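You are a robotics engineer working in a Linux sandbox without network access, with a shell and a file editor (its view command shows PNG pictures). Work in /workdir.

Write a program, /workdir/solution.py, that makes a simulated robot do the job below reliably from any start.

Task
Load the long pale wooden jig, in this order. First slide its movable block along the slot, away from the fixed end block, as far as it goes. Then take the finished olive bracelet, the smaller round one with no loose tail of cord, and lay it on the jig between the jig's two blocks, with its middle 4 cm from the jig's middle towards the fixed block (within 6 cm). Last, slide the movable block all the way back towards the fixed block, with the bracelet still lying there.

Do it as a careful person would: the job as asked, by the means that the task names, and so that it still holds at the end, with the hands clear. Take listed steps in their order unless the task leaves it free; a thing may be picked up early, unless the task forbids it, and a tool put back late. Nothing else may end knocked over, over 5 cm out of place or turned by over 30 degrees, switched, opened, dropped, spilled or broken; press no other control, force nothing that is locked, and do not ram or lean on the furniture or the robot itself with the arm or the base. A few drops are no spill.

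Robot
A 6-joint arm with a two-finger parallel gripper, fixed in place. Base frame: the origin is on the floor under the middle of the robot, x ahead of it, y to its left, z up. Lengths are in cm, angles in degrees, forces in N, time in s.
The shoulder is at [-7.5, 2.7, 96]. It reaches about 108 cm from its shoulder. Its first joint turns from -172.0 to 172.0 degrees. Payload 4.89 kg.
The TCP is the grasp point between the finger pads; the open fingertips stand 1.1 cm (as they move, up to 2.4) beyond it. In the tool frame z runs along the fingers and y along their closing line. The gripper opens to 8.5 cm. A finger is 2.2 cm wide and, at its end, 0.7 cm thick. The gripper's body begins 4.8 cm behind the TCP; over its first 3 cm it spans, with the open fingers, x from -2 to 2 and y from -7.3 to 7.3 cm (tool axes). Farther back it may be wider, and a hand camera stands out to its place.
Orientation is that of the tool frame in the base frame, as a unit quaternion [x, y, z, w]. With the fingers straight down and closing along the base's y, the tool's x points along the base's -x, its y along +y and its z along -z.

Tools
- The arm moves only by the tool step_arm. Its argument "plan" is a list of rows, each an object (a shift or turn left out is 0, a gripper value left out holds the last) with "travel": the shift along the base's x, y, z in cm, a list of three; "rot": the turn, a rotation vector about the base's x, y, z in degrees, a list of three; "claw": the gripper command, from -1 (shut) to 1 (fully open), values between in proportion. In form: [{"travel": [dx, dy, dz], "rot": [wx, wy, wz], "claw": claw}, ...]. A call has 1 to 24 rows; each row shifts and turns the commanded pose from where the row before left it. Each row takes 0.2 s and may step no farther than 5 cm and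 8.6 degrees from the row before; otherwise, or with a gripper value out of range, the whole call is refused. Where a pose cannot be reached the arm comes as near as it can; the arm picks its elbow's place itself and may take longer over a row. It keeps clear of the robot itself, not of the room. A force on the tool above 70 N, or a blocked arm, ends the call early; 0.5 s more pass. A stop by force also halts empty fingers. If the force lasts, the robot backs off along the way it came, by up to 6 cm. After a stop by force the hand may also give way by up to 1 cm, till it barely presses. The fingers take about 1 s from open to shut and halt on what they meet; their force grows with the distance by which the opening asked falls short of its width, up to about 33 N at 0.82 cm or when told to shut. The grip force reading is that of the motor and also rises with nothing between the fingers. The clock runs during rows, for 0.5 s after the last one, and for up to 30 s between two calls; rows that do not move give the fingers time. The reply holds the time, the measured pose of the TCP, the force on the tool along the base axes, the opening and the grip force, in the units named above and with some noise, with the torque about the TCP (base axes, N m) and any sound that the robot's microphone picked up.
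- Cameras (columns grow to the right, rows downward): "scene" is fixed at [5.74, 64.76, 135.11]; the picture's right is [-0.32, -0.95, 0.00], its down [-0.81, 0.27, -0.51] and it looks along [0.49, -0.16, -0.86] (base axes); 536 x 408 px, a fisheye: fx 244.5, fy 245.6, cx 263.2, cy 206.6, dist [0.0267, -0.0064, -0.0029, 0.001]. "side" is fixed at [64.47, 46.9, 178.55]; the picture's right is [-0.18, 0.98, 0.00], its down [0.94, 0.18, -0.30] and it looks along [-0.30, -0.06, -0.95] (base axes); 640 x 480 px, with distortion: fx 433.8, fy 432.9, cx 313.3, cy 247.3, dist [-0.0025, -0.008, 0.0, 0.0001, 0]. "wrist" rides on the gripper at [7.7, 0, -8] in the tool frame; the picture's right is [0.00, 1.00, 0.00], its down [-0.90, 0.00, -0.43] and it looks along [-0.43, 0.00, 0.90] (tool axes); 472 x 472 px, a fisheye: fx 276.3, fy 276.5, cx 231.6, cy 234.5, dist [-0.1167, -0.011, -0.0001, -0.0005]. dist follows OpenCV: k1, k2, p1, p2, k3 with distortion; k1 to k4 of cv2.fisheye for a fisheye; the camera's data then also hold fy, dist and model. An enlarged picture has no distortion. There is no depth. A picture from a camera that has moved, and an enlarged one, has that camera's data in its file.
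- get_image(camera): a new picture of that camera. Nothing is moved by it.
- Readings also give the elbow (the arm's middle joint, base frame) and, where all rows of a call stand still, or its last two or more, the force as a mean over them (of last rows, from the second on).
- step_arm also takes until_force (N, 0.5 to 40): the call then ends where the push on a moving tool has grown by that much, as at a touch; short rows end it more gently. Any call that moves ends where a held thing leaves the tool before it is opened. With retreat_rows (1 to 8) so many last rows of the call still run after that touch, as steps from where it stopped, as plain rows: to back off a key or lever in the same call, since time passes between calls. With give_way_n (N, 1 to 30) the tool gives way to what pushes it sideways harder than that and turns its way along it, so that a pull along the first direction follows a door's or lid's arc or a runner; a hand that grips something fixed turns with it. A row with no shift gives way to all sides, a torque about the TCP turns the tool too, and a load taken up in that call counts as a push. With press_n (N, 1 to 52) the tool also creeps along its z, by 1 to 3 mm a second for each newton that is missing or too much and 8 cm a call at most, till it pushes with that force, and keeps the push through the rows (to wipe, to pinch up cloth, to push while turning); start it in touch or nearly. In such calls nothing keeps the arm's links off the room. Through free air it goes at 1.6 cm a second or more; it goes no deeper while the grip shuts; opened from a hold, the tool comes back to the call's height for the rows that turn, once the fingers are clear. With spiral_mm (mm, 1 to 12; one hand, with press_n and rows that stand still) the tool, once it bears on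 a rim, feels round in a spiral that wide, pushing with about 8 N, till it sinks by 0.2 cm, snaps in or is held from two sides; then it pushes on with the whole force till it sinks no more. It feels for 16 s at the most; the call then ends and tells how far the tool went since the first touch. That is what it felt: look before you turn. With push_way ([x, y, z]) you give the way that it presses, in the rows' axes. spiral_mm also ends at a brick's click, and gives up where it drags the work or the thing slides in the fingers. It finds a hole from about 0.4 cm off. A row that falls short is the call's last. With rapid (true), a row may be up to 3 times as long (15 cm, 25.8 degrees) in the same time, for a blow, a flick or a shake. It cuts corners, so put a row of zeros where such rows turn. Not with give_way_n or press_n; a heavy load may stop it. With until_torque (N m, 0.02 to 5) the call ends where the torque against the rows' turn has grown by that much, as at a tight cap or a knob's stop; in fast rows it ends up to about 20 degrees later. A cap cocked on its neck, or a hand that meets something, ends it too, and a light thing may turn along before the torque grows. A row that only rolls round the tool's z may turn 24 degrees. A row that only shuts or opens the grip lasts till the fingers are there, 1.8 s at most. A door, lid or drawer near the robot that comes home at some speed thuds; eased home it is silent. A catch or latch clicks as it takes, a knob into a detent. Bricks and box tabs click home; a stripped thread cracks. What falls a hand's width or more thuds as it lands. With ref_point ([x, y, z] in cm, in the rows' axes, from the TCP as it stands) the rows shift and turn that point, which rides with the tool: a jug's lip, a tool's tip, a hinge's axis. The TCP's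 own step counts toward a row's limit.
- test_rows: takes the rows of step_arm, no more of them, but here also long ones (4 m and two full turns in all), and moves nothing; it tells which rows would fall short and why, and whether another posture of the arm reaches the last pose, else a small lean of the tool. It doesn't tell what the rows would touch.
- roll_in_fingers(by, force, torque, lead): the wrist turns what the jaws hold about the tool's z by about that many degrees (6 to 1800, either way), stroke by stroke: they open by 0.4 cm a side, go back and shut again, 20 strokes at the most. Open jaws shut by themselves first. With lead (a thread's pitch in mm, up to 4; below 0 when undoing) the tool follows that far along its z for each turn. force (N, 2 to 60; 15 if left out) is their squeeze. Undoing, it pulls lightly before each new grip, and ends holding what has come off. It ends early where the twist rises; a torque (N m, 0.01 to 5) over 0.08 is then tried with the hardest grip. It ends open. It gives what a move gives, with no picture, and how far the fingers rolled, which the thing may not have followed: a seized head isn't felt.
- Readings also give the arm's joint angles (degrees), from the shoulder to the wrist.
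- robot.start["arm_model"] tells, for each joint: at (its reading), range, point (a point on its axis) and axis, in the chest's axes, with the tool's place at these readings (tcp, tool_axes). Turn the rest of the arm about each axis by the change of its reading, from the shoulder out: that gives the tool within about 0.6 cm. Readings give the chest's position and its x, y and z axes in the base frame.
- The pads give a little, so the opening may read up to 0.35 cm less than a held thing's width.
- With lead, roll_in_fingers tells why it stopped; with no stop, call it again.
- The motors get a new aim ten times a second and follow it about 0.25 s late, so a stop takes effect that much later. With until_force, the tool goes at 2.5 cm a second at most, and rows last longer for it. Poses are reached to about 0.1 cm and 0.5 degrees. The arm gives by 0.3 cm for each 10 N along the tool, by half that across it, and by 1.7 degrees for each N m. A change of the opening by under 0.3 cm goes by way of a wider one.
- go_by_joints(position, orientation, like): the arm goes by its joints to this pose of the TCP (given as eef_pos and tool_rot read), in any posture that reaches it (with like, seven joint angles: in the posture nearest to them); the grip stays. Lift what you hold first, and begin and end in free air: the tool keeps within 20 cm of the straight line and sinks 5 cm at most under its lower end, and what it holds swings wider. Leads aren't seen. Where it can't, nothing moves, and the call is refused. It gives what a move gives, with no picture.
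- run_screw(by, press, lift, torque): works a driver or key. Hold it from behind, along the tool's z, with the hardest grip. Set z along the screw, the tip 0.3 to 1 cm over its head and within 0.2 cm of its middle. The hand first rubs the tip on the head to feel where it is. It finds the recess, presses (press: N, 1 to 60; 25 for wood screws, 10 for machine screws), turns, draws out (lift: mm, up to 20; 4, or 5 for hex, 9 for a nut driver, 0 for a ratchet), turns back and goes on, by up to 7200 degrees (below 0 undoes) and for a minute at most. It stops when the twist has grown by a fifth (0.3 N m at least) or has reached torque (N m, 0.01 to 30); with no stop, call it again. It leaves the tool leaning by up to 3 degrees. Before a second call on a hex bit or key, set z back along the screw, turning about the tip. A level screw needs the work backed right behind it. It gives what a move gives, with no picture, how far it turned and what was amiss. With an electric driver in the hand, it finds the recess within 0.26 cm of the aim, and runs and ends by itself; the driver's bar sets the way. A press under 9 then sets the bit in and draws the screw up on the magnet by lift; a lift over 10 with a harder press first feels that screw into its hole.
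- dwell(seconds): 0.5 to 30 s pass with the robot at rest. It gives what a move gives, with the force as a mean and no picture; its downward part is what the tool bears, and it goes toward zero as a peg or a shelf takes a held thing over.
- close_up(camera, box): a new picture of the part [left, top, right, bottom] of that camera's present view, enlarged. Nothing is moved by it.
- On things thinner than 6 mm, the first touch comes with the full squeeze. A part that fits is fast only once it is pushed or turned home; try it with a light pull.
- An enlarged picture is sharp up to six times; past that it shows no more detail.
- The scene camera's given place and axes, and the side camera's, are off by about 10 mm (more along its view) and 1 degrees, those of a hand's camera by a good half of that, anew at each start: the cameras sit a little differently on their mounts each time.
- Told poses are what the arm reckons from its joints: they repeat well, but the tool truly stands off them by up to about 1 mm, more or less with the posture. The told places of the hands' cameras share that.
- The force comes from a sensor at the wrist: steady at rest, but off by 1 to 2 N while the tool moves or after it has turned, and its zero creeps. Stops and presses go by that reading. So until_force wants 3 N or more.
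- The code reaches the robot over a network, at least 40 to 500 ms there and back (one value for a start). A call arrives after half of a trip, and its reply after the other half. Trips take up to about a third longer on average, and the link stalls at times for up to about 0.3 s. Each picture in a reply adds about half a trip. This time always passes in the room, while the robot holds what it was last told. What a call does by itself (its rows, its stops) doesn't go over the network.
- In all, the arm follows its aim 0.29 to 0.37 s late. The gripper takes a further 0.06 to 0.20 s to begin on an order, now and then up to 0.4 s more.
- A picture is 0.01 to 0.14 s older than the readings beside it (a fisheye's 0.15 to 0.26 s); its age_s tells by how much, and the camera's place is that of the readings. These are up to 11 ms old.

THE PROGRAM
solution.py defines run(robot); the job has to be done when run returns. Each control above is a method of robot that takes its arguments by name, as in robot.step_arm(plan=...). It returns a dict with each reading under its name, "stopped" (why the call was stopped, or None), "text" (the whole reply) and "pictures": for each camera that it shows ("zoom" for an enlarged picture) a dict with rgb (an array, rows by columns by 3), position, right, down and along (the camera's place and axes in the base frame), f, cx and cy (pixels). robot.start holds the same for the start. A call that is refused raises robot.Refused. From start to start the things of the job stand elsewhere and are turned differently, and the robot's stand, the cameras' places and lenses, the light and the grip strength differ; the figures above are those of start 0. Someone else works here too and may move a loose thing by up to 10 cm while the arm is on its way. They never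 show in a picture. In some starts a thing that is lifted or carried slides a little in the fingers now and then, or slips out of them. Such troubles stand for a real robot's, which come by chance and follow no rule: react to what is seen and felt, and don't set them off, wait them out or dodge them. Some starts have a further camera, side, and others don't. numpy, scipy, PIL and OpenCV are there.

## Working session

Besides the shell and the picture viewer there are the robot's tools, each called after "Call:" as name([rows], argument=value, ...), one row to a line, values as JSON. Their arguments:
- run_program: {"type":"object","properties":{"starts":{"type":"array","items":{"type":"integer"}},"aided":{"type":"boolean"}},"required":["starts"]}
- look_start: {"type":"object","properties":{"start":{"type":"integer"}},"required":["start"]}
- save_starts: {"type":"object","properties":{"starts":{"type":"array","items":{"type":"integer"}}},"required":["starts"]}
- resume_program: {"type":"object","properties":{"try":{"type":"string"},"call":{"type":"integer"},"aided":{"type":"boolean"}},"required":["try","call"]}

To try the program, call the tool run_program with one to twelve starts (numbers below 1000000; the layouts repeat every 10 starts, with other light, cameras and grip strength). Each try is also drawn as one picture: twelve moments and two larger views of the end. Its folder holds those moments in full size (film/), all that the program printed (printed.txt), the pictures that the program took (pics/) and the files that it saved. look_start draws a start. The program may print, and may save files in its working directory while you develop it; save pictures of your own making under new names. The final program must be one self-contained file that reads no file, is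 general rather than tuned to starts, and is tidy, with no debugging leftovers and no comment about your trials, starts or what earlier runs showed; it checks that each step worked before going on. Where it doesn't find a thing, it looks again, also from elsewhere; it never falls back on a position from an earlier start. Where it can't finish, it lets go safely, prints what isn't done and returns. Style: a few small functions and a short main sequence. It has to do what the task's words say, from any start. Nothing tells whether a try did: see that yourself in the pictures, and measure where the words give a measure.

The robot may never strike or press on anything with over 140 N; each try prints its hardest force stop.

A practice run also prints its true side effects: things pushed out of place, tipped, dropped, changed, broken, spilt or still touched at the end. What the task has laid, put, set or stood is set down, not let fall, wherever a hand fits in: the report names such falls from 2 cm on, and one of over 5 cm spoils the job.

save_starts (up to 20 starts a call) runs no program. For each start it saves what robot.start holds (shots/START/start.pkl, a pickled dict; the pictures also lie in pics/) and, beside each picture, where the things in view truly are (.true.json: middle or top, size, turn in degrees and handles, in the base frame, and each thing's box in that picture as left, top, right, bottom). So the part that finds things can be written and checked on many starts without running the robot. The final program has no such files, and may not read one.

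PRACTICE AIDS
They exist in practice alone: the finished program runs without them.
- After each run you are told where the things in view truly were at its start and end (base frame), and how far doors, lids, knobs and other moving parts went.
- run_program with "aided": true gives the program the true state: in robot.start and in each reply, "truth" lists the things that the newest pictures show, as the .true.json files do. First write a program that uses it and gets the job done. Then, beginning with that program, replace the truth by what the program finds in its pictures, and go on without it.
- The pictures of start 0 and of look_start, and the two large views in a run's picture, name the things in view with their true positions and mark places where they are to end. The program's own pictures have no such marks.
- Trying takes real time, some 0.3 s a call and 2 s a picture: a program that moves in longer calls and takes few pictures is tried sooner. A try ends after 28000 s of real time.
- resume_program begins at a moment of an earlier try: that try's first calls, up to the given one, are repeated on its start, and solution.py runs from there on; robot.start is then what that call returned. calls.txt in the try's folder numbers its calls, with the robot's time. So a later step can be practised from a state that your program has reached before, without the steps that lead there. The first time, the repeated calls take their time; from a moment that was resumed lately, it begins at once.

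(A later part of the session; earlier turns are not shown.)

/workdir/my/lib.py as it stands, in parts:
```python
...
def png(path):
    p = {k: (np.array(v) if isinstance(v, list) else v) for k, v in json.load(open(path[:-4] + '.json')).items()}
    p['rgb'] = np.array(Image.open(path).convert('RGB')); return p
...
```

Call:
resume_program(try="015_start57", call=24)

```text
start 57: the program ran to its end; ended at 169 s after 93 calls; force stops 0; side effects: none; picture: runs/017_start57/film.png
truly, at the start (base frame, cm): jig slider middle [21.2, 59.4, 78.3], slid to 4.0 (shut 0.0, open 8.0); finished olive bracelet middle [70.4, 45.0, 75.9], turned 9.0 degrees; bracelet jig middle [16.9, 63.6, 78.4], turned -45.0 degrees; lighter button middle [34.2, 50.4, 75.5], slid to -0.0 (shut 0.0, open 0.4); yellow lighter middle [32.3, 47.3, 75.6], turned -132.0 degrees; cord offcut middle [52.3, 44.9, 75.2]; cord offcut middle [55.2, 47.2, 75.2]; length of olive paracord middle [33.9, 67.4, 75.2]; length of olive paracord middle [33.3, 69.6, 75.2]; bracelet tail middle [55.7, 29.5, 75.2]; cracked phone middle [51.3, 25.2, 75.4], turned -47.0 degrees; length of olive paracord middle [34.2, 76.0, 75.2]
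truly, at the end (base frame, cm): jig slider middle [11.9, 57.7, 78.3], slid to 0.0 (shut 0.0, open 8.0); finished olive bracelet middle [7.4, 62.0, 77.7], turned 100.0 degrees; bracelet jig middle [10.5, 59.0, 78.4], turned -42.0 degrees; yellow lighter middle [32.3, 47.3, 75.6], turned -132.0 degrees; lighter button middle [34.2, 50.4, 75.5], slid to -0.0 (shut 0.0, open 0.4); length of olive paracord middle [33.9, 67.4, 75.2]; length of olive paracord middle [33.3, 69.6, 75.2]; length of olive paracord middle [34.2, 76.0, 75.2]; cord offcut middle [52.3, 44.9, 75.2]; length of olive paracord middle [34.9, 83.5, 75.2]; cord offcut middle [55.2, 47.2, 75.2]; length of olive paracord middle [48.9, 79.2, 75.2]
truly, parts that move: jig slider slides from 0 (shut) to 80 (open) mm: 40 at the start, -0 to 80 on the way, 0 at the end; lighter button slides from 0 (shut) to 4 (open) mm: -0 at the start, -0 to -0 on the way, -0 at the end; counter add key slides from 0 (shut) to 2 (open) mm: -0 at the start, -0 to -0 on the way, -0 at the end; counter clear key slides from 0 (shut) to 2 (open) mm: -0 at the start, -0 to -0 on the way, -0 at the end; phone side key slides from 0 (shut) to 2 (open) mm: -0 at the start, -0 to -0 on the way, -0 at the end
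Done: the bracelet lies on the jig and the block is slid back.
{'push_slider': 2, 'pick_ring': 1, 'carry_ring': 1, 'view_jig': 9}
```

```bash
cd /workdir && cp my/core.py solution.py && cp my/core.py my/core_v4.py && python3 -m py_compile solution.py && awk 'length>104' solution.py
```

```text
(no output)
```

Call:
run_program(starts=[60,61,62,63,64,65,66,67,68,69,74,76])

```text
start 60: the program ran to its end; ended at 155 s after 86 calls; force stops 0; side effects: none; picture: runs/018_start60/film.png
truly, at the start (base frame, cm): jig slider middle [24.7, 55.9, 78.3], slid to 4.0 (shut 0.0, open 8.0); finished olive bracelet middle [68.7, 42.4, 75.9], turned 52.0 degrees; bracelet jig middle [20.5, 60.1, 78.4], turned -45.0 degrees; yellow lighter middle [35.9, 43.7, 75.6], turned -132.0 degrees; lighter button middle [37.8, 46.8, 75.5], slid to -0.0 (shut 0.0, open 0.4); cracked phone middle [54.9, 21.6, 75.4], turned -47.0 degrees; cord offcut middle [55.9, 41.3, 75.2]; bracelet tail middle [59.3, 26.0, 75.2]; cord offcut middle [58.8, 43.6, 75.2]; length of olive paracord middle [37.4, 63.8, 75.2]; olive bracelet with the bare white core middle [70.5, 20.6, 76.0], turned -45.0 degrees
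truly, at the end (base frame, cm): jig slider middle [21.8, 58.7, 78.3], slid to -0.0 (shut 0.0, open 8.0); finished olive bracelet middle [16.9, 63.8, 77.7], turned 153.0 degrees; bracelet jig middle [20.4, 60.1, 78.4], turned -45.0 degrees; lighter button middle [37.8, 46.8, 75.5], slid to -0.0 (shut 0.0, open 0.4); yellow lighter middle [35.9, 43.7, 75.6], turned -132.0 degrees; length of olive paracord middle [37.4, 63.8, 75.2]; length of olive paracord middle [36.8, 66.1, 75.2]; length of olive paracord middle [37.8, 72.5, 75.2]; length of olive paracord middle [38.5, 79.9, 75.2]; cord offcut middle [55.9, 41.3, 75.2]; cord offcut middle [58.8, 43.6, 75.2]; length of olive paracord middle [52.4, 75.6, 75.2]; length of olive paracord middle [52.2, 80.8, 75.4]; length of olive paracord middle [54.1, 79.8, 75.3]; length of olive paracord middle [52.7, 82.7, 75.4]; length of olive paracord middle [52.7, 82.6, 75.4]
truly, parts that move: jig slider slides from 0 (shut) to 80 (open) mm: 40 at the start, -0 to 80 on the way, -0 at the end; lighter button slides from 0 (shut) to 4 (open) mm: -0 at the start, -0 to -0 on the way, -0 at the end; phone side key slides from 0 (shut) to 2 (open) mm: -0 at the start, -0 to -0 on the way, -0 at the end; counter add key slides from 0 (shut) to 2 (open) mm: -0 at the start, -0 to -0 on the way, -0 at the end
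Done: the bracelet lies on the jig and the block is slid back.

start 61: the program ran to its end; ended at 134 s after 86 calls; force stops 0; side effects: none; picture: runs/018_start61/film.png
truly, at the start (base frame, cm): jig slider middle [24.7, 62.9, 78.3], slid to 4.0 (shut 0.0, open 8.0); finished olive bracelet middle [72.1, 47.5, 75.9], turned -176.0 degrees; bracelet jig middle [20.5, 67.2, 78.4], turned -45.0 degrees; yellow lighter middle [35.9, 50.8, 75.6], turned -132.0 degrees; length of olive paracord middle [37.4, 70.9, 75.2]; length of olive paracord middle [36.8, 73.2, 75.2]; cord offcut middle [55.9, 48.4, 75.2]
truly, at the end (base frame, cm): jig slider middle [21.9, 65.7, 78.3], slid to -0.0 (shut 0.0, open 8.0); finished olive bracelet middle [17.1, 70.7, 77.7], turned -103.0 degrees; bracelet jig middle [20.5, 67.1, 78.4], turned -44.0 degrees; lighter button middle [37.8, 53.9, 75.5], slid to -0.0 (shut 0.0, open 0.4); yellow lighter middle [35.9, 50.8, 75.6], turned -132.0 degrees; length of olive paracord middle [37.4, 70.9, 75.2]; length of olive paracord middle [36.8, 73.2, 75.2]; length of olive paracord middle [37.8, 79.6, 75.2]; length of olive paracord middle [38.5, 87.0, 75.2]; cord offcut middle [55.9, 48.4, 75.2]; cord offcut middle [58.8, 50.7, 75.2]; length of olive paracord middle [52.4, 82.7, 75.2]; length of olive paracord middle [52.2, 87.9, 75.4]; length of olive paracord middle [54.1, 86.9, 75.3]; length of olive paracord middle [52.7, 89.8, 75.4]; length of olive paracord middle [58.2, 84.6, 75.5]
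truly, parts that move: jig slider slides from 0 (shut) to 80 (open) mm: 40 at the start, -0 to 80 on the way, -0 at the end; lighter button slides from 0 (shut) to 4 (open) mm: -0 at the start, -0 to -0 on the way, -0 at the end; phone side key slides from 0 (shut) to 2 (open) mm: -0 at the start, -0 to -0 on the way, -0 at the end
Done: the bracelet lies on the jig and the block is slid back.

start 62: the program ran to its end; ended at 147 s after 99 calls; force stops 0; side effects: none; picture: runs/018_start62/film.png
truly, at the start (base frame, cm): jig slider middle [24.7, 62.9, 78.3], slid to 4.0 (shut 0.0, open 8.0); finished olive bracelet middle [71.9, 51.9, 75.9], turned -84.0 degrees; bracelet jig middle [20.5, 67.2, 78.4], turned -45.0 degrees; yellow lighter middle [35.9, 50.8, 75.6], turned -132.0 degrees
truly, at the end (base frame, cm): jig slider middle [17.9, 62.0, 78.3], slid to 0.0 (shut 0.0, open 8.0); finished olive bracelet middle [12.7, 65.9, 77.7], turned 14.0 degrees; bracelet jig middle [16.4, 63.2, 78.4], turned -38.0 degrees; yellow lighter middle [35.9, 50.8, 75.6], turned -132.0 degrees; lighter button middle [37.8, 53.9, 75.5], slid to -0.0 (shut 0.0, open 0.4); length of olive paracord middle [37.4, 70.9, 75.2]; length of olive paracord middle [36.8, 73.2, 75.2]; length of olive paracord middle [37.8, 79.6, 75.2]; cord offcut middle [55.9, 48.4, 75.2]; length of olive paracord middle [38.5, 87.0, 75.2]; cord offcut middle [58.8, 50.7, 75.2]; length of olive paracord middle [52.4, 82.7, 75.2]; cracked phone middle [54.9, 28.7, 75.4], turned -47.0 degrees
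truly, parts that move: jig slider slides from 0 (shut) to 80 (open) mm: 40 at the start, -0 to 80 on the way, 0 at the end; lighter button slides from 0 (shut) to 4 (open) mm: -0 at the start, -0 to -0 on the way, -0 at the end; phone side key slides from 0 (shut) to 2 (open) mm: -0 at the start, -0 to -0 on the way, -0 at the end; counter add key slides from 0 (shut) to 2 (open) mm: -0 at the start, -0 to -0 on the way, -0 at the end
Done: the bracelet lies on the jig and the block is slid back.

start 63: the program ran to its end; ended at 166 s after 96 calls; force stops 0; side effects: none; picture: runs/018_start63/film.png
truly, at the start (base frame, cm): jig slider middle [24.7, 62.9, 78.3], slid to 4.0 (shut 0.0, open 8.0); finished olive bracelet middle [76.4, 47.5, 75.9], turned 144.0 degrees; bracelet jig middle [20.5, 67.2, 78.4], turned -45.0 degrees
truly, at the end (base frame, cm): jig slider middle [13.0, 65.6, 78.3], slid to -0.0 (shut 0.0, open 8.0); finished olive bracelet middle [8.2, 70.2, 77.7], turned -128.0 degrees; bracelet jig middle [11.5, 66.9, 78.4], turned -40.0 degrees; yellow lighter middle [35.9, 50.8, 75.6], turned -132.0 degrees; lighter button middle [37.8, 53.9, 75.5], slid to -0.0 (shut 0.0, open 0.4); length of olive paracord middle [37.4, 70.9, 75.2]; length of olive paracord middle [36.8, 73.2, 75.2]; length of olive paracord middle [37.8, 79.6, 75.2]; length of olive paracord middle [38.5, 87.0, 75.2]; black buckle tongue middle [18.0, 98.3, 75.4], turned 25.0 degrees; cord offcut middle [55.9, 48.4, 75.2]; length of olive paracord middle [52.4, 82.7, 75.2]; black buckle middle [17.3, 99.8, 75.4], turned 25.0 degrees; cord offcut middle [58.8, 50.7, 75.2]
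truly, parts that move: jig slider slides from 0 (shut) to 80 (open) mm: 40 at the start, -0 to 80 on the way, -0 at the end; lighter button slides from 0 (shut) to 4 (open) mm: -0 at the start, -0 to -0 on the way, -0 at the end; counter add key slides from 0 (shut) to 2 (open) mm: -0 at the start, -0 to -0 on the way, -0 at the end; phone side key slides from 0 (shut) to 2 (open) mm: -0 at the start, -0 to -0 on the way, -0 at the end; counter clear key slides from 0 (shut) to 2 (open) mm: -0 at the start, -0 to -0 on the way, -0 at the end
Done: the bracelet lies on the jig and the block is slid back.

start 64: the program ran to its end; ended at 131 s after 86 calls; force stops 0; side effects: none; picture: runs/018_start64/film.png
truly, at the start (base frame, cm): jig slider middle [14.6, 71.9, 78.3], slid to 4.0 (shut 0.0, open 8.0); finished olive bracelet middle [66.0, 58.9, 75.9], turned -31.0 degrees; bracelet jig middle [10.5, 76.3, 78.4], turned -47.0 degrees; yellow lighter middle [35.9, 50.8, 75.6], turned -132.0 degrees; lighter button middle [37.8, 53.9, 75.5], slid to -0.0 (shut 0.0, open 0.4)
truly, at the end (base frame, cm): jig slider middle [12.0, 74.7, 78.3], slid to 0.0 (shut 0.0, open 8.0); finished olive bracelet middle [7.4, 79.4, 77.7], turned 60.0 degrees; bracelet jig middle [10.6, 76.1, 78.4], turned -47.0 degrees; length of olive paracord middle [36.8, 73.2, 75.2]; length of olive paracord middle [37.4, 70.9, 75.2]; length of olive paracord middle [37.8, 79.6, 75.2]; lighter button middle [37.8, 53.9, 75.5], slid to -0.0 (shut 0.0, open 0.4); yellow lighter middle [35.9, 50.8, 75.6], turned -132.0 degrees; length of olive paracord middle [38.5, 87.0, 75.2]; black buckle tongue middle [18.0, 98.3, 75.4], turned 25.0 degrees; black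 buckle middle [17.3, 99.8, 75.4], turned 25.0 degrees; length of olive paracord middle [52.4, 82.7, 75.2]; counter add key middle [7.2, 106.8, 78.7], slid to -0.0 (shut 0.0, open 0.2); length of olive paracord middle [52.2, 87.9, 75.4]; length of olive paracord middle [54.1, 86.9, 75.3]; length of olive paracord middle [52.7, 89.8, 75.4]
truly, parts that move: jig slider slides from 0 (shut) to 80 (open) mm: 40 at the start, -0 to 80 on the way, 0 at the end; lighter button slides from 0 (shut) to 4 (open) mm: -0 at the start, -0 to -0 on the way, -0 at the end; counter add key slides from 0 (shut) to 2 (open) mm: -0 at the start, -0 to -0 on the way, -0 at the end; counter clear key slides from 0 (shut) to 2 (open) mm: -0 at the start, -0 to -0 on the way, -0 at the end; black buckle left prong turns from 0 (shut) to 11 (open) degrees: -0 at the start, -0 to -0 on the way, -0 at the end
Done: the bracelet lies on the jig and the block is slid back.

start 65: the program ran to its end; ended at 145 s after 96 calls; force stops 0; side effects: none; picture: runs/018_start65/film.png
truly, at the start (base frame, cm): jig slider middle [28.3, 59.4, 78.3], slid to 4.0 (shut 0.0, open 8.0); finished olive bracelet middle [70.3, 57.6, 75.9], turned -26.0 degrees; bracelet jig middle [24.0, 63.6, 78.4], turned -45.0 degrees
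truly, at the end (base frame, cm): jig slider middle [22.1, 55.9, 78.3], slid to 0.0 (shut 0.0, open 8.0); finished olive bracelet middle [17.4, 60.1, 77.7], turned 43.0 degrees; bracelet jig middle [20.6, 57.2, 78.4], turned -40.0 degrees; yellow lighter middle [39.4, 47.2, 75.6], turned -132.0 degrees; lighter button middle [41.3, 50.4, 75.5], slid to -0.0 (shut 0.0, open 0.4); length of olive paracord middle [41.0, 67.4, 75.2]; length of olive paracord middle [40.4, 69.6, 75.2]; length of olive paracord middle [41.3, 76.0, 75.2]; cord offcut middle [59.4, 44.9, 75.2]; cord offcut middle [62.3, 47.1, 75.2]; length of olive paracord middle [42.0, 83.5, 75.2]; cracked phone middle [58.4, 25.2, 75.4], turned -47.0 degrees; length of olive paracord middle [56.0, 79.2, 75.2]; bracelet tail middle [62.8, 29.5, 75.2]
truly, parts that move: jig slider slides from 0 (shut) to 80 (open) mm: 40 at the start, -0 to 80 on the way, 0 at the end; lighter button slides from 0 (shut) to 4 (open) mm: -0 at the start, -0 to -0 on the way, -0 at the end; counter add key slides from 0 (shut) to 2 (open) mm: -0 at the start, -0 to -0 on the way, -0 at the end
Done: the bracelet lies on the jig and the block is slid back.

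start 66: the program ran to its end; ended at 155 s after 92 calls; force stops 0; side effects: none; picture: runs/018_start66/film.png
truly, at the start (base frame, cm): jig slider middle [24.7, 70.0, 78.3], slid to 4.0 (shut 0.0, open 8.0); finished olive bracelet middle [68.0, 62.3, 75.9], turned -114.0 degrees; bracelet jig middle [20.5, 74.2, 78.4], turned -45.0 degrees
truly, at the end (base frame, cm): jig slider middle [21.8, 73.0, 78.3], slid to -0.0 (shut 0.0, open 8.0); finished olive bracelet middle [16.2, 78.0, 77.7], turned -91.0 degrees; bracelet jig middle [20.4, 74.4, 78.4], turned -45.0 degrees; lighter button middle [37.8, 61.0, 75.5], slid to -0.0 (shut 0.0, open 0.4); yellow lighter middle [35.9, 57.9, 75.6], turned -132.0 degrees; length of olive paracord middle [37.4, 78.0, 75.2]; length of olive paracord middle [36.8, 80.2, 75.2]; length of olive paracord middle [37.8, 86.6, 75.2]; length of olive paracord middle [38.5, 94.1, 75.2]; cord offcut middle [55.9, 55.5, 75.2]; cord offcut middle [58.8, 57.8, 75.2]; length of olive paracord middle [52.4, 89.8, 75.2]; length of olive paracord middle [52.2, 94.9, 75.4]; length of olive paracord middle [54.1, 93.9, 75.3]; length of olive paracord middle [52.7, 96.9, 75.4]; length of olive paracord middle [52.7, 96.8, 75.4]
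truly, parts that move: jig slider slides from 0 (shut) to 80 (open) mm: 40 at the start, -0 to 80 on the way, -0 at the end; lighter button slides from 0 (shut) to 4 (open) mm: -0 at the start, -0 to -0 on the way, -0 at the end; phone side key slides from 0 (shut) to 2 (open) mm: -0 at the start, -0 to -0 on the way, -0 at the end; counter add key slides from 0 (shut) to 2 (open) mm: -0 at the start, -0 to -0 on the way, -0 at the end; counter clear key slides from 0 (shut) to 2 (open) mm: -0 at the start, -0 to -0 on the way, -0 at the end
Done: the bracelet lies on the jig and the block is slid back.

start 67: the program ran to its end; ended at 131 s after 89 calls; force stops 0; side effects: none; picture: runs/018_start67/film.png
truly, at the start (base frame, cm): jig slider middle [21.2, 59.4, 78.3], slid to 4.0 (shut 0.0, open 8.0); finished olive bracelet middle [70.4, 45.0, 75.9], turned 9.0 degrees; bracelet jig middle [17.0, 63.6, 78.4], turned -45.0 degrees; yellow lighter middle [32.3, 47.2, 75.6], turned -132.0 degrees; lighter button middle [34.3, 50.4, 75.5], slid to -0.0 (shut 0.0, open 0.4)
truly, at the end (base frame, cm): jig slider middle [18.6, 62.3, 78.3], slid to -0.0 (shut 0.0, open 8.0); finished olive bracelet middle [13.8, 67.0, 77.7], turned 114.0 degrees; bracelet jig middle [17.2, 63.7, 78.4], turned -45.0 degrees; lighter button middle [34.3, 50.4, 75.5], slid to -0.0 (shut 0.0, open 0.4); yellow lighter middle [32.3, 47.2, 75.6], turned -132.0 degrees; length of olive paracord middle [33.9, 67.4, 75.2]; length of olive paracord middle [33.3, 69.6, 75.2]; length of olive paracord middle [34.2, 76.0, 75.2]; length of olive paracord middle [34.9, 83.5, 75.2]; cord offcut middle [52.3, 44.9, 75.2]; cord offcut middle [55.3, 47.1,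 75.2]; length of olive paracord middle [48.9, 79.2, 75.2]; length of olive paracord middle [48.7, 84.3, 75.4]; length of olive paracord middle [50.6, 83.3, 75.3]; length of olive paracord middle [49.1, 86.3, 75.4]; length of olive paracord middle [54.6, 81.0, 75.5]
truly, parts that move: jig slider slides from 0 (shut) to 80 (open) mm: 40 at the start, -0 to 80 on the way, -0 at the end; lighter button slides from 0 (shut) to 4 (open) mm: -0 at the start, -0 to -0 on the way, -0 at the end; phone side key slides from 0 (shut) to 2 (open) mm: -0 at the start, -0 to -0 on the way, -0 at the end
Done: the bracelet lies on the jig and the block is slid back.

start 68: the program ran to its end; ended at 155 s after 86 calls; force stops 0; side effects: none; picture: runs/018_start68/film.png
truly, at the start (base frame, cm): jig slider middle [24.7, 62.9, 78.3], slid to 4.0 (shut 0.0, open 8.0); finished olive bracelet middle [68.0, 45.6, 75.9], turned 42.0 degrees; bracelet jig middle [20.5, 67.2, 78.4], turned -45.0 degrees
truly, at the end (base frame, cm): jig slider middle [21.8, 65.8, 78.3], slid to 0.0 (shut 0.0, open 8.0); finished olive bracelet middle [17.1, 70.9, 77.7], turned 137.0 degrees; bracelet jig middle [20.4, 67.2, 78.4], turned -45.0 degrees; lighter button middle [37.8, 53.9, 75.5], slid to -0.0 (shut 0.0, open 0.4); yellow lighter middle [35.9, 50.8, 75.6], turned -132.0 degrees; length of olive paracord middle [37.4, 70.9, 75.2]; length of olive paracord middle [36.8, 73.2, 75.2]; length of olive paracord middle [37.7, 79.6, 75.2]; length of olive paracord middle [38.4, 87.0, 75.2]; cord offcut middle [55.8, 48.4, 75.2]; cord offcut middle [58.8, 50.7, 75.2]; length of olive paracord middle [52.4, 82.7, 75.2]; length of olive paracord middle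 [52.2, 87.9, 75.4]; length of olive paracord middle [54.1, 86.9, 75.3]; length of olive paracord middle [52.6, 89.8, 75.4]; length of olive paracord middle [52.6, 89.7, 75.4]
truly, parts that move: jig slider slides from 0 (shut) to 80 (open) mm: 40 at the start, -0 to 80 on the way, 0 at the end; lighter button slides from 0 (shut) to 4 (open) mm: -0 at the start, -0 to -0 on the way, -0 at the end; phone side key slides from 0 (shut) to 2 (open) mm: -0 at the start, -0 to -0 on the way, -0 at the end; counter add key slides from 0 (shut) to 2 (open) mm: -0 at the start, -0 to -0 on the way, -0 at the end; counter clear key slides from 0 (shut) to 2 (open) mm: -0 at the start, -0 to -0 on the way, -0 at the end
Done: the bracelet lies on the jig and the block is slid back.

start 69: the program ran to its end; ended at 155 s after 86 calls; force stops 0; side effects: none; picture: runs/018_start69/film.png
truly, at the start (base frame, cm): jig slider middle [24.7, 62.9, 78.3], slid to 4.0 (shut 0.0, open 8.0); finished olive bracelet middle [71.3, 46.9, 75.9], turned -38.0 degrees; bracelet jig middle [20.5, 67.2, 78.4], turned -45.0 degrees; yellow lighter middle [35.9, 50.8, 75.6], turned -132.0 degrees; lighter button middle [37.8, 53.9, 75.5], slid to -0.0 (shut 0.0, open 0.4); length of olive paracord middle [37.4, 70.9, 75.2]; length of olive paracord middle [36.8, 73.2, 75.2]
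truly, at the end (base frame, cm): jig slider middle [21.9, 65.7, 78.3], slid to -0.0 (shut 0.0, open 8.0); finished olive bracelet middle [16.9, 70.6, 77.7], turned 67.0 degrees; bracelet jig middle [20.5, 67.1, 78.4], turned -44.0 degrees; lighter button middle [37.8, 53.9, 75.5], slid to -0.0 (shut 0.0, open 0.4); yellow lighter middle [35.9, 50.8, 75.6], turned -132.0 degrees; length of olive paracord middle [37.4, 70.9, 75.2]; length of olive paracord middle [36.8, 73.2, 75.2]; length of olive paracord middle [37.8, 79.6, 75.2]; length of olive paracord middle [38.5, 87.0, 75.2]; cord offcut middle [55.9, 48.4, 75.2]; cord offcut middle [58.8, 50.7, 75.2]; length of olive paracord middle [52.4, 82.7, 75.2]; length of olive paracord middle [52.2, 87.9, 75.4]; length of olive paracord middle [54.1, 86.9, 75.3]; length of olive paracord middle [52.7, 89.8, 75.4]; length of olive paracord middle [52.7, 89.7, 75.4]
truly, parts that move: jig slider slides from 0 (shut) to 80 (open) mm: 40 at the start, -0 to 80 on the way, -0 at the end; lighter button slides from 0 (shut) to 4 (open) mm: -0 at the start, -0 to -0 on the way, -0 at the end; phone side key slides from 0 (shut) to 2 (open) mm: -0 at the start, -0 to -0 on the way, -0 at the end; counter add key slides from 0 (shut) to 2 (open) mm: -0 at the start, -0 to -0 on the way, -0 at the end; counter clear key slides from 0 (shut) to 2 (open) mm: -0 at the start, -0 to -0 on the way, -0 at the end
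Done: the bracelet lies on the jig and the block is slid back.

start 74: the program ran to its end; ended at 151 s after 86 calls; force stops 0; side effects: none; picture: runs/018_start74/film.png
truly, at the start (base frame, cm): jig slider middle [14.6, 71.9, 78.3], slid to 4.0 (shut 0.0, open 8.0); finished olive bracelet middle [65.9, 59.0, 75.9], turned -31.0 degrees; bracelet jig middle [10.5, 76.3, 78.4], turned -47.0 degrees; yellow lighter middle [35.9, 50.8, 75.6], turned -132.0 degrees; cord offcut middle [55.8, 48.4, 75.2]; cracked phone middle [54.9, 28.7, 75.4], turned -47.0 degrees; length of olive paracord middle [37.4, 70.9, 75.2]; cord offcut middle [58.8, 50.7, 75.2]; bracelet tail middle [59.2, 33.1, 75.2]; length of olive paracord middle [36.8, 73.2, 75.2]
truly, at the end (base frame, cm): jig slider middle [11.6, 74.8, 78.3], slid to -0.0 (shut 0.0, open 8.0); finished olive bracelet middle [7.0, 79.9, 77.7], turned 58.0 degrees; bracelet jig middle [10.3, 76.3, 78.4], turned -47.0 degrees; length of olive paracord middle [36.8, 73.2, 75.2]; length of olive paracord middle [37.4, 70.9, 75.2]; length of olive paracord middle [37.7, 79.6, 75.2]; length of olive paracord middle [38.4, 87.0, 75.2]; black buckle tongue middle [17.9, 98.3, 75.4], turned 25.0 degrees; black buckle middle [17.2, 99.8, 75.4], turned 25.0 degrees; length of olive paracord middle [52.4, 82.7, 75.2]; counter add key middle [7.2, 106.8, 78.7], slid to -0.0 (shut 0.0, open 0.2); length of olive paracord middle [52.2, 87.9, 75.4]; length of olive paracord middle [54.1, 86.9, 75.3]; length of olive paracord middle [52.6, 89.8, 75.4]; length of olive paracord middle [52.6, 89.7, 75.4]; tally counter middle [7.0, 108.9, 76.7], turned -45.0 degrees
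truly, parts that move: jig slider slides from 0 (shut) to 80 (open) mm: 40 at the start, -0 to 80 on the way, -0 at the end; counter add key slides from 0 (shut) to 2 (open) mm: -0 at the start, -0 to -0 on the way, -0 at the end; counter clear key slides from 0 (shut) to 2 (open) mm: -0 at the start, -0 to -0 on the way, -0 at the end; lighter button slides from 0 (shut) to 4 (open) mm: -0 at the start, -0 to -0 on the way, -0 at the end; black buckle left prong turns from 0 (shut) to 11 (open) degrees: -0 at the start, -0 to -0 on the way, -0 at the end
Done: the bracelet lies on the jig and the block is slid back.

start 76: the program ran to its end; ended at 143 s after 89 calls; force stops 0; side effects: none; picture: runs/018_start76/film.png
truly, at the start (base frame, cm): jig slider middle [24.7, 70.0, 78.3], slid to 4.0 (shut 0.0, open 8.0); finished olive bracelet middle [68.0, 62.3, 75.9], turned -114.0 degrees; bracelet jig middle [20.5, 74.2, 78.4], turned -45.0 degrees; yellow lighter middle [35.9, 57.9, 75.6], turned -132.0 degrees
truly, at the end (base frame, cm): jig slider middle [22.0, 72.8, 78.3], slid to -0.0 (shut 0.0, open 8.0); finished olive bracelet middle [16.9, 78.1, 77.7], turned -101.0 degrees; bracelet jig middle [20.6, 74.2, 78.4], turned -45.0 degrees; lighter button middle [37.8, 61.0, 75.5], slid to -0.0 (shut 0.0, open 0.4); yellow lighter middle [35.9, 57.9, 75.6], turned -132.0 degrees; length of olive paracord middle [37.4, 78.0, 75.2]; length of olive paracord middle [36.8, 80.2, 75.2]; length of olive paracord middle [37.8, 86.6, 75.2]; length of olive paracord middle [38.5, 94.1, 75.2]; cord offcut middle [55.9, 55.5, 75.2]; cord offcut middle [58.8, 57.8, 75.2]; length of olive paracord middle [52.4, 89.8, 75.2];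 length of olive paracord middle [52.2, 94.9, 75.4]; length of olive paracord middle [54.1, 93.9, 75.3]; length of olive paracord middle [52.7, 96.9, 75.4]; length of olive paracord middle [52.7, 96.8, 75.4]
truly, parts that move: jig slider slides from 0 (shut) to 80 (open) mm: 40 at the start, 0 to 80 on the way, -0 at the end; lighter button slides from 0 (shut) to 4 (open) mm: -0 at the start, -0 to -0 on the way, -0 at the end; phone side key slides from 0 (shut) to 2 (open) mm: -0 at the start, -0 to -0 on the way, -0 at the end; counter add key slides from 0 (shut) to 2 (open) mm: -0 at the start, -0 to -0 on the way, -0 at the end; counter clear key slides from 0 (shut) to 2 (open) mm: -0 at the start, -0 to -0 on the way, -0 at the end
Done: the bracelet lies on the jig and the block is slid back.
```

```bash
cd /workdir && cat > my/final.py <<'E'
import sys, glob; sys.path.insert(0,'my')
import numpy as np
from PIL import Image
R={60:(16.9,63.8,20.4,60.1,-45),61:(17.1,70.7,20.5,67.1,-44),62:(12.7,65.9,16.4,63.2,-38),63:(8.2,70.2,11.5,66.9,-40),64:(7.4,79.4,10.6,76.1,-47),65:(17.4,60.1,20.6,57.2,-40),66:(16.2,78,20.4,74.4,-45),67:(13.8,67,17.2,63.7,-45),68:(17.1,70.9,20.4,67.2,-45),69:(16.9,70.6,20.5,67.1,-44),74:(7,79.9,10.3,76.3,-47),76:(16.9,78.1,20.6,74.2,-45)}
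from lib import png
ims=[]
for s,(x,y,a,b,w) in R.items():
    g=np.array([a,b])-4*np.array([np.cos(np.radians(w)),np.sin(np.radians(w))])
    fs=sorted(glob.glob(f'runs/018_start{s}/pics/*wrist.png'))
    print(s,'off',round(float(np.linalg.norm(g-[x,y])),1),'picks',sum(png(f)['position'][2]<86.5 for f in fs),end='; ')
    ims.append(np.array(Image.open(fs[-1]).convert('RGB').crop((150,10,320,350))))
Image.fromarray(np.vstack([np.hstack(ims[:6]),np.hstack(ims[6:])])).save('my/final.png')
E
python3 my/final.py; echo; cmp solution.py runs/018_start76/solution.py && echo same; grep -n "#" solution.py | cut -c1-130
```

```text
60 off 1.1 picks 1; 61 off 1.0 picks 1; 62 off 0.6 picks 1; 63 off 0.8 picks 1; 64 off 0.6 picks 1; 65 off 0.4 picks 1; 66 off 1.6 picks 1; 67 off 0.7 picks 1; 68 off 1.0 picks 1; 69 off 1.0 picks 1; 74 off 0.9 picks 1; 76 off 1.4 picks 1; 
same
10:# Lengths in cm. On the jig, u runs from its middle away from the fixed block, v across it.
18:RING_LONGEST_RADIUS = 5.2  # The unfinished bracelet is a larger oval.
19:RING_PLACE = -4.9  # The nearest to 4 cm that leaves room for the shut slider.
21:LOOK_Z = TABLE + 18  # The hand clears everything on the table at this height.
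22:LOOK_REACH, LOW_REACH = 86.0, 89.5  # From the first joint's axis, with the fingers down.
23:WRIST_TURN = 145.0  # Either way from facing outward, well inside the last joint's range.
25:GRASP_HEIGHT = 2.8  # Of the TCP over a surface that the shut fingertips just clear.
37:    scale: float = 1.0  # Its apparent size over its true size.
53:    band: np.ndarray  # Points round the middle line of its band.
57:# ---------------------------------------------------------------- plane geometry
89:# ---------------------------------------------------------------- seeing
196:    hidden = BLOCK_HALF_THICKNESS + 0.1  # Its edge blurs into the slot.
203:    past_end = np.arange(-1.5, 2.6, 0.2)  # Farther than the bracelet's band could darken.
285:    way = np.sign(jig.local(arm.axis)[1])  # So that the fingers end on the jig's near side.
296:# ---------------------------------------------------------------- moving
384:# ---------------------------------------------------------------- finding
448:# ---------------------------------------------------------------- the steps
507:    facing = jig.yaw + 180  # The fingers end beside the blocks' line and the camera over the slot.
```

View /workdir/my/final.png

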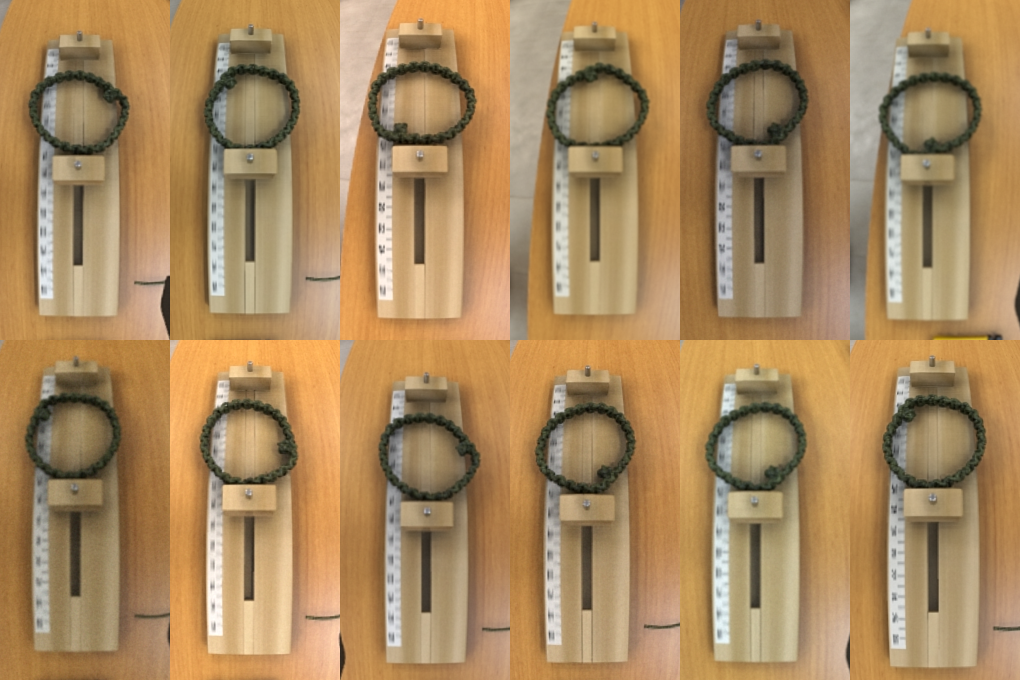

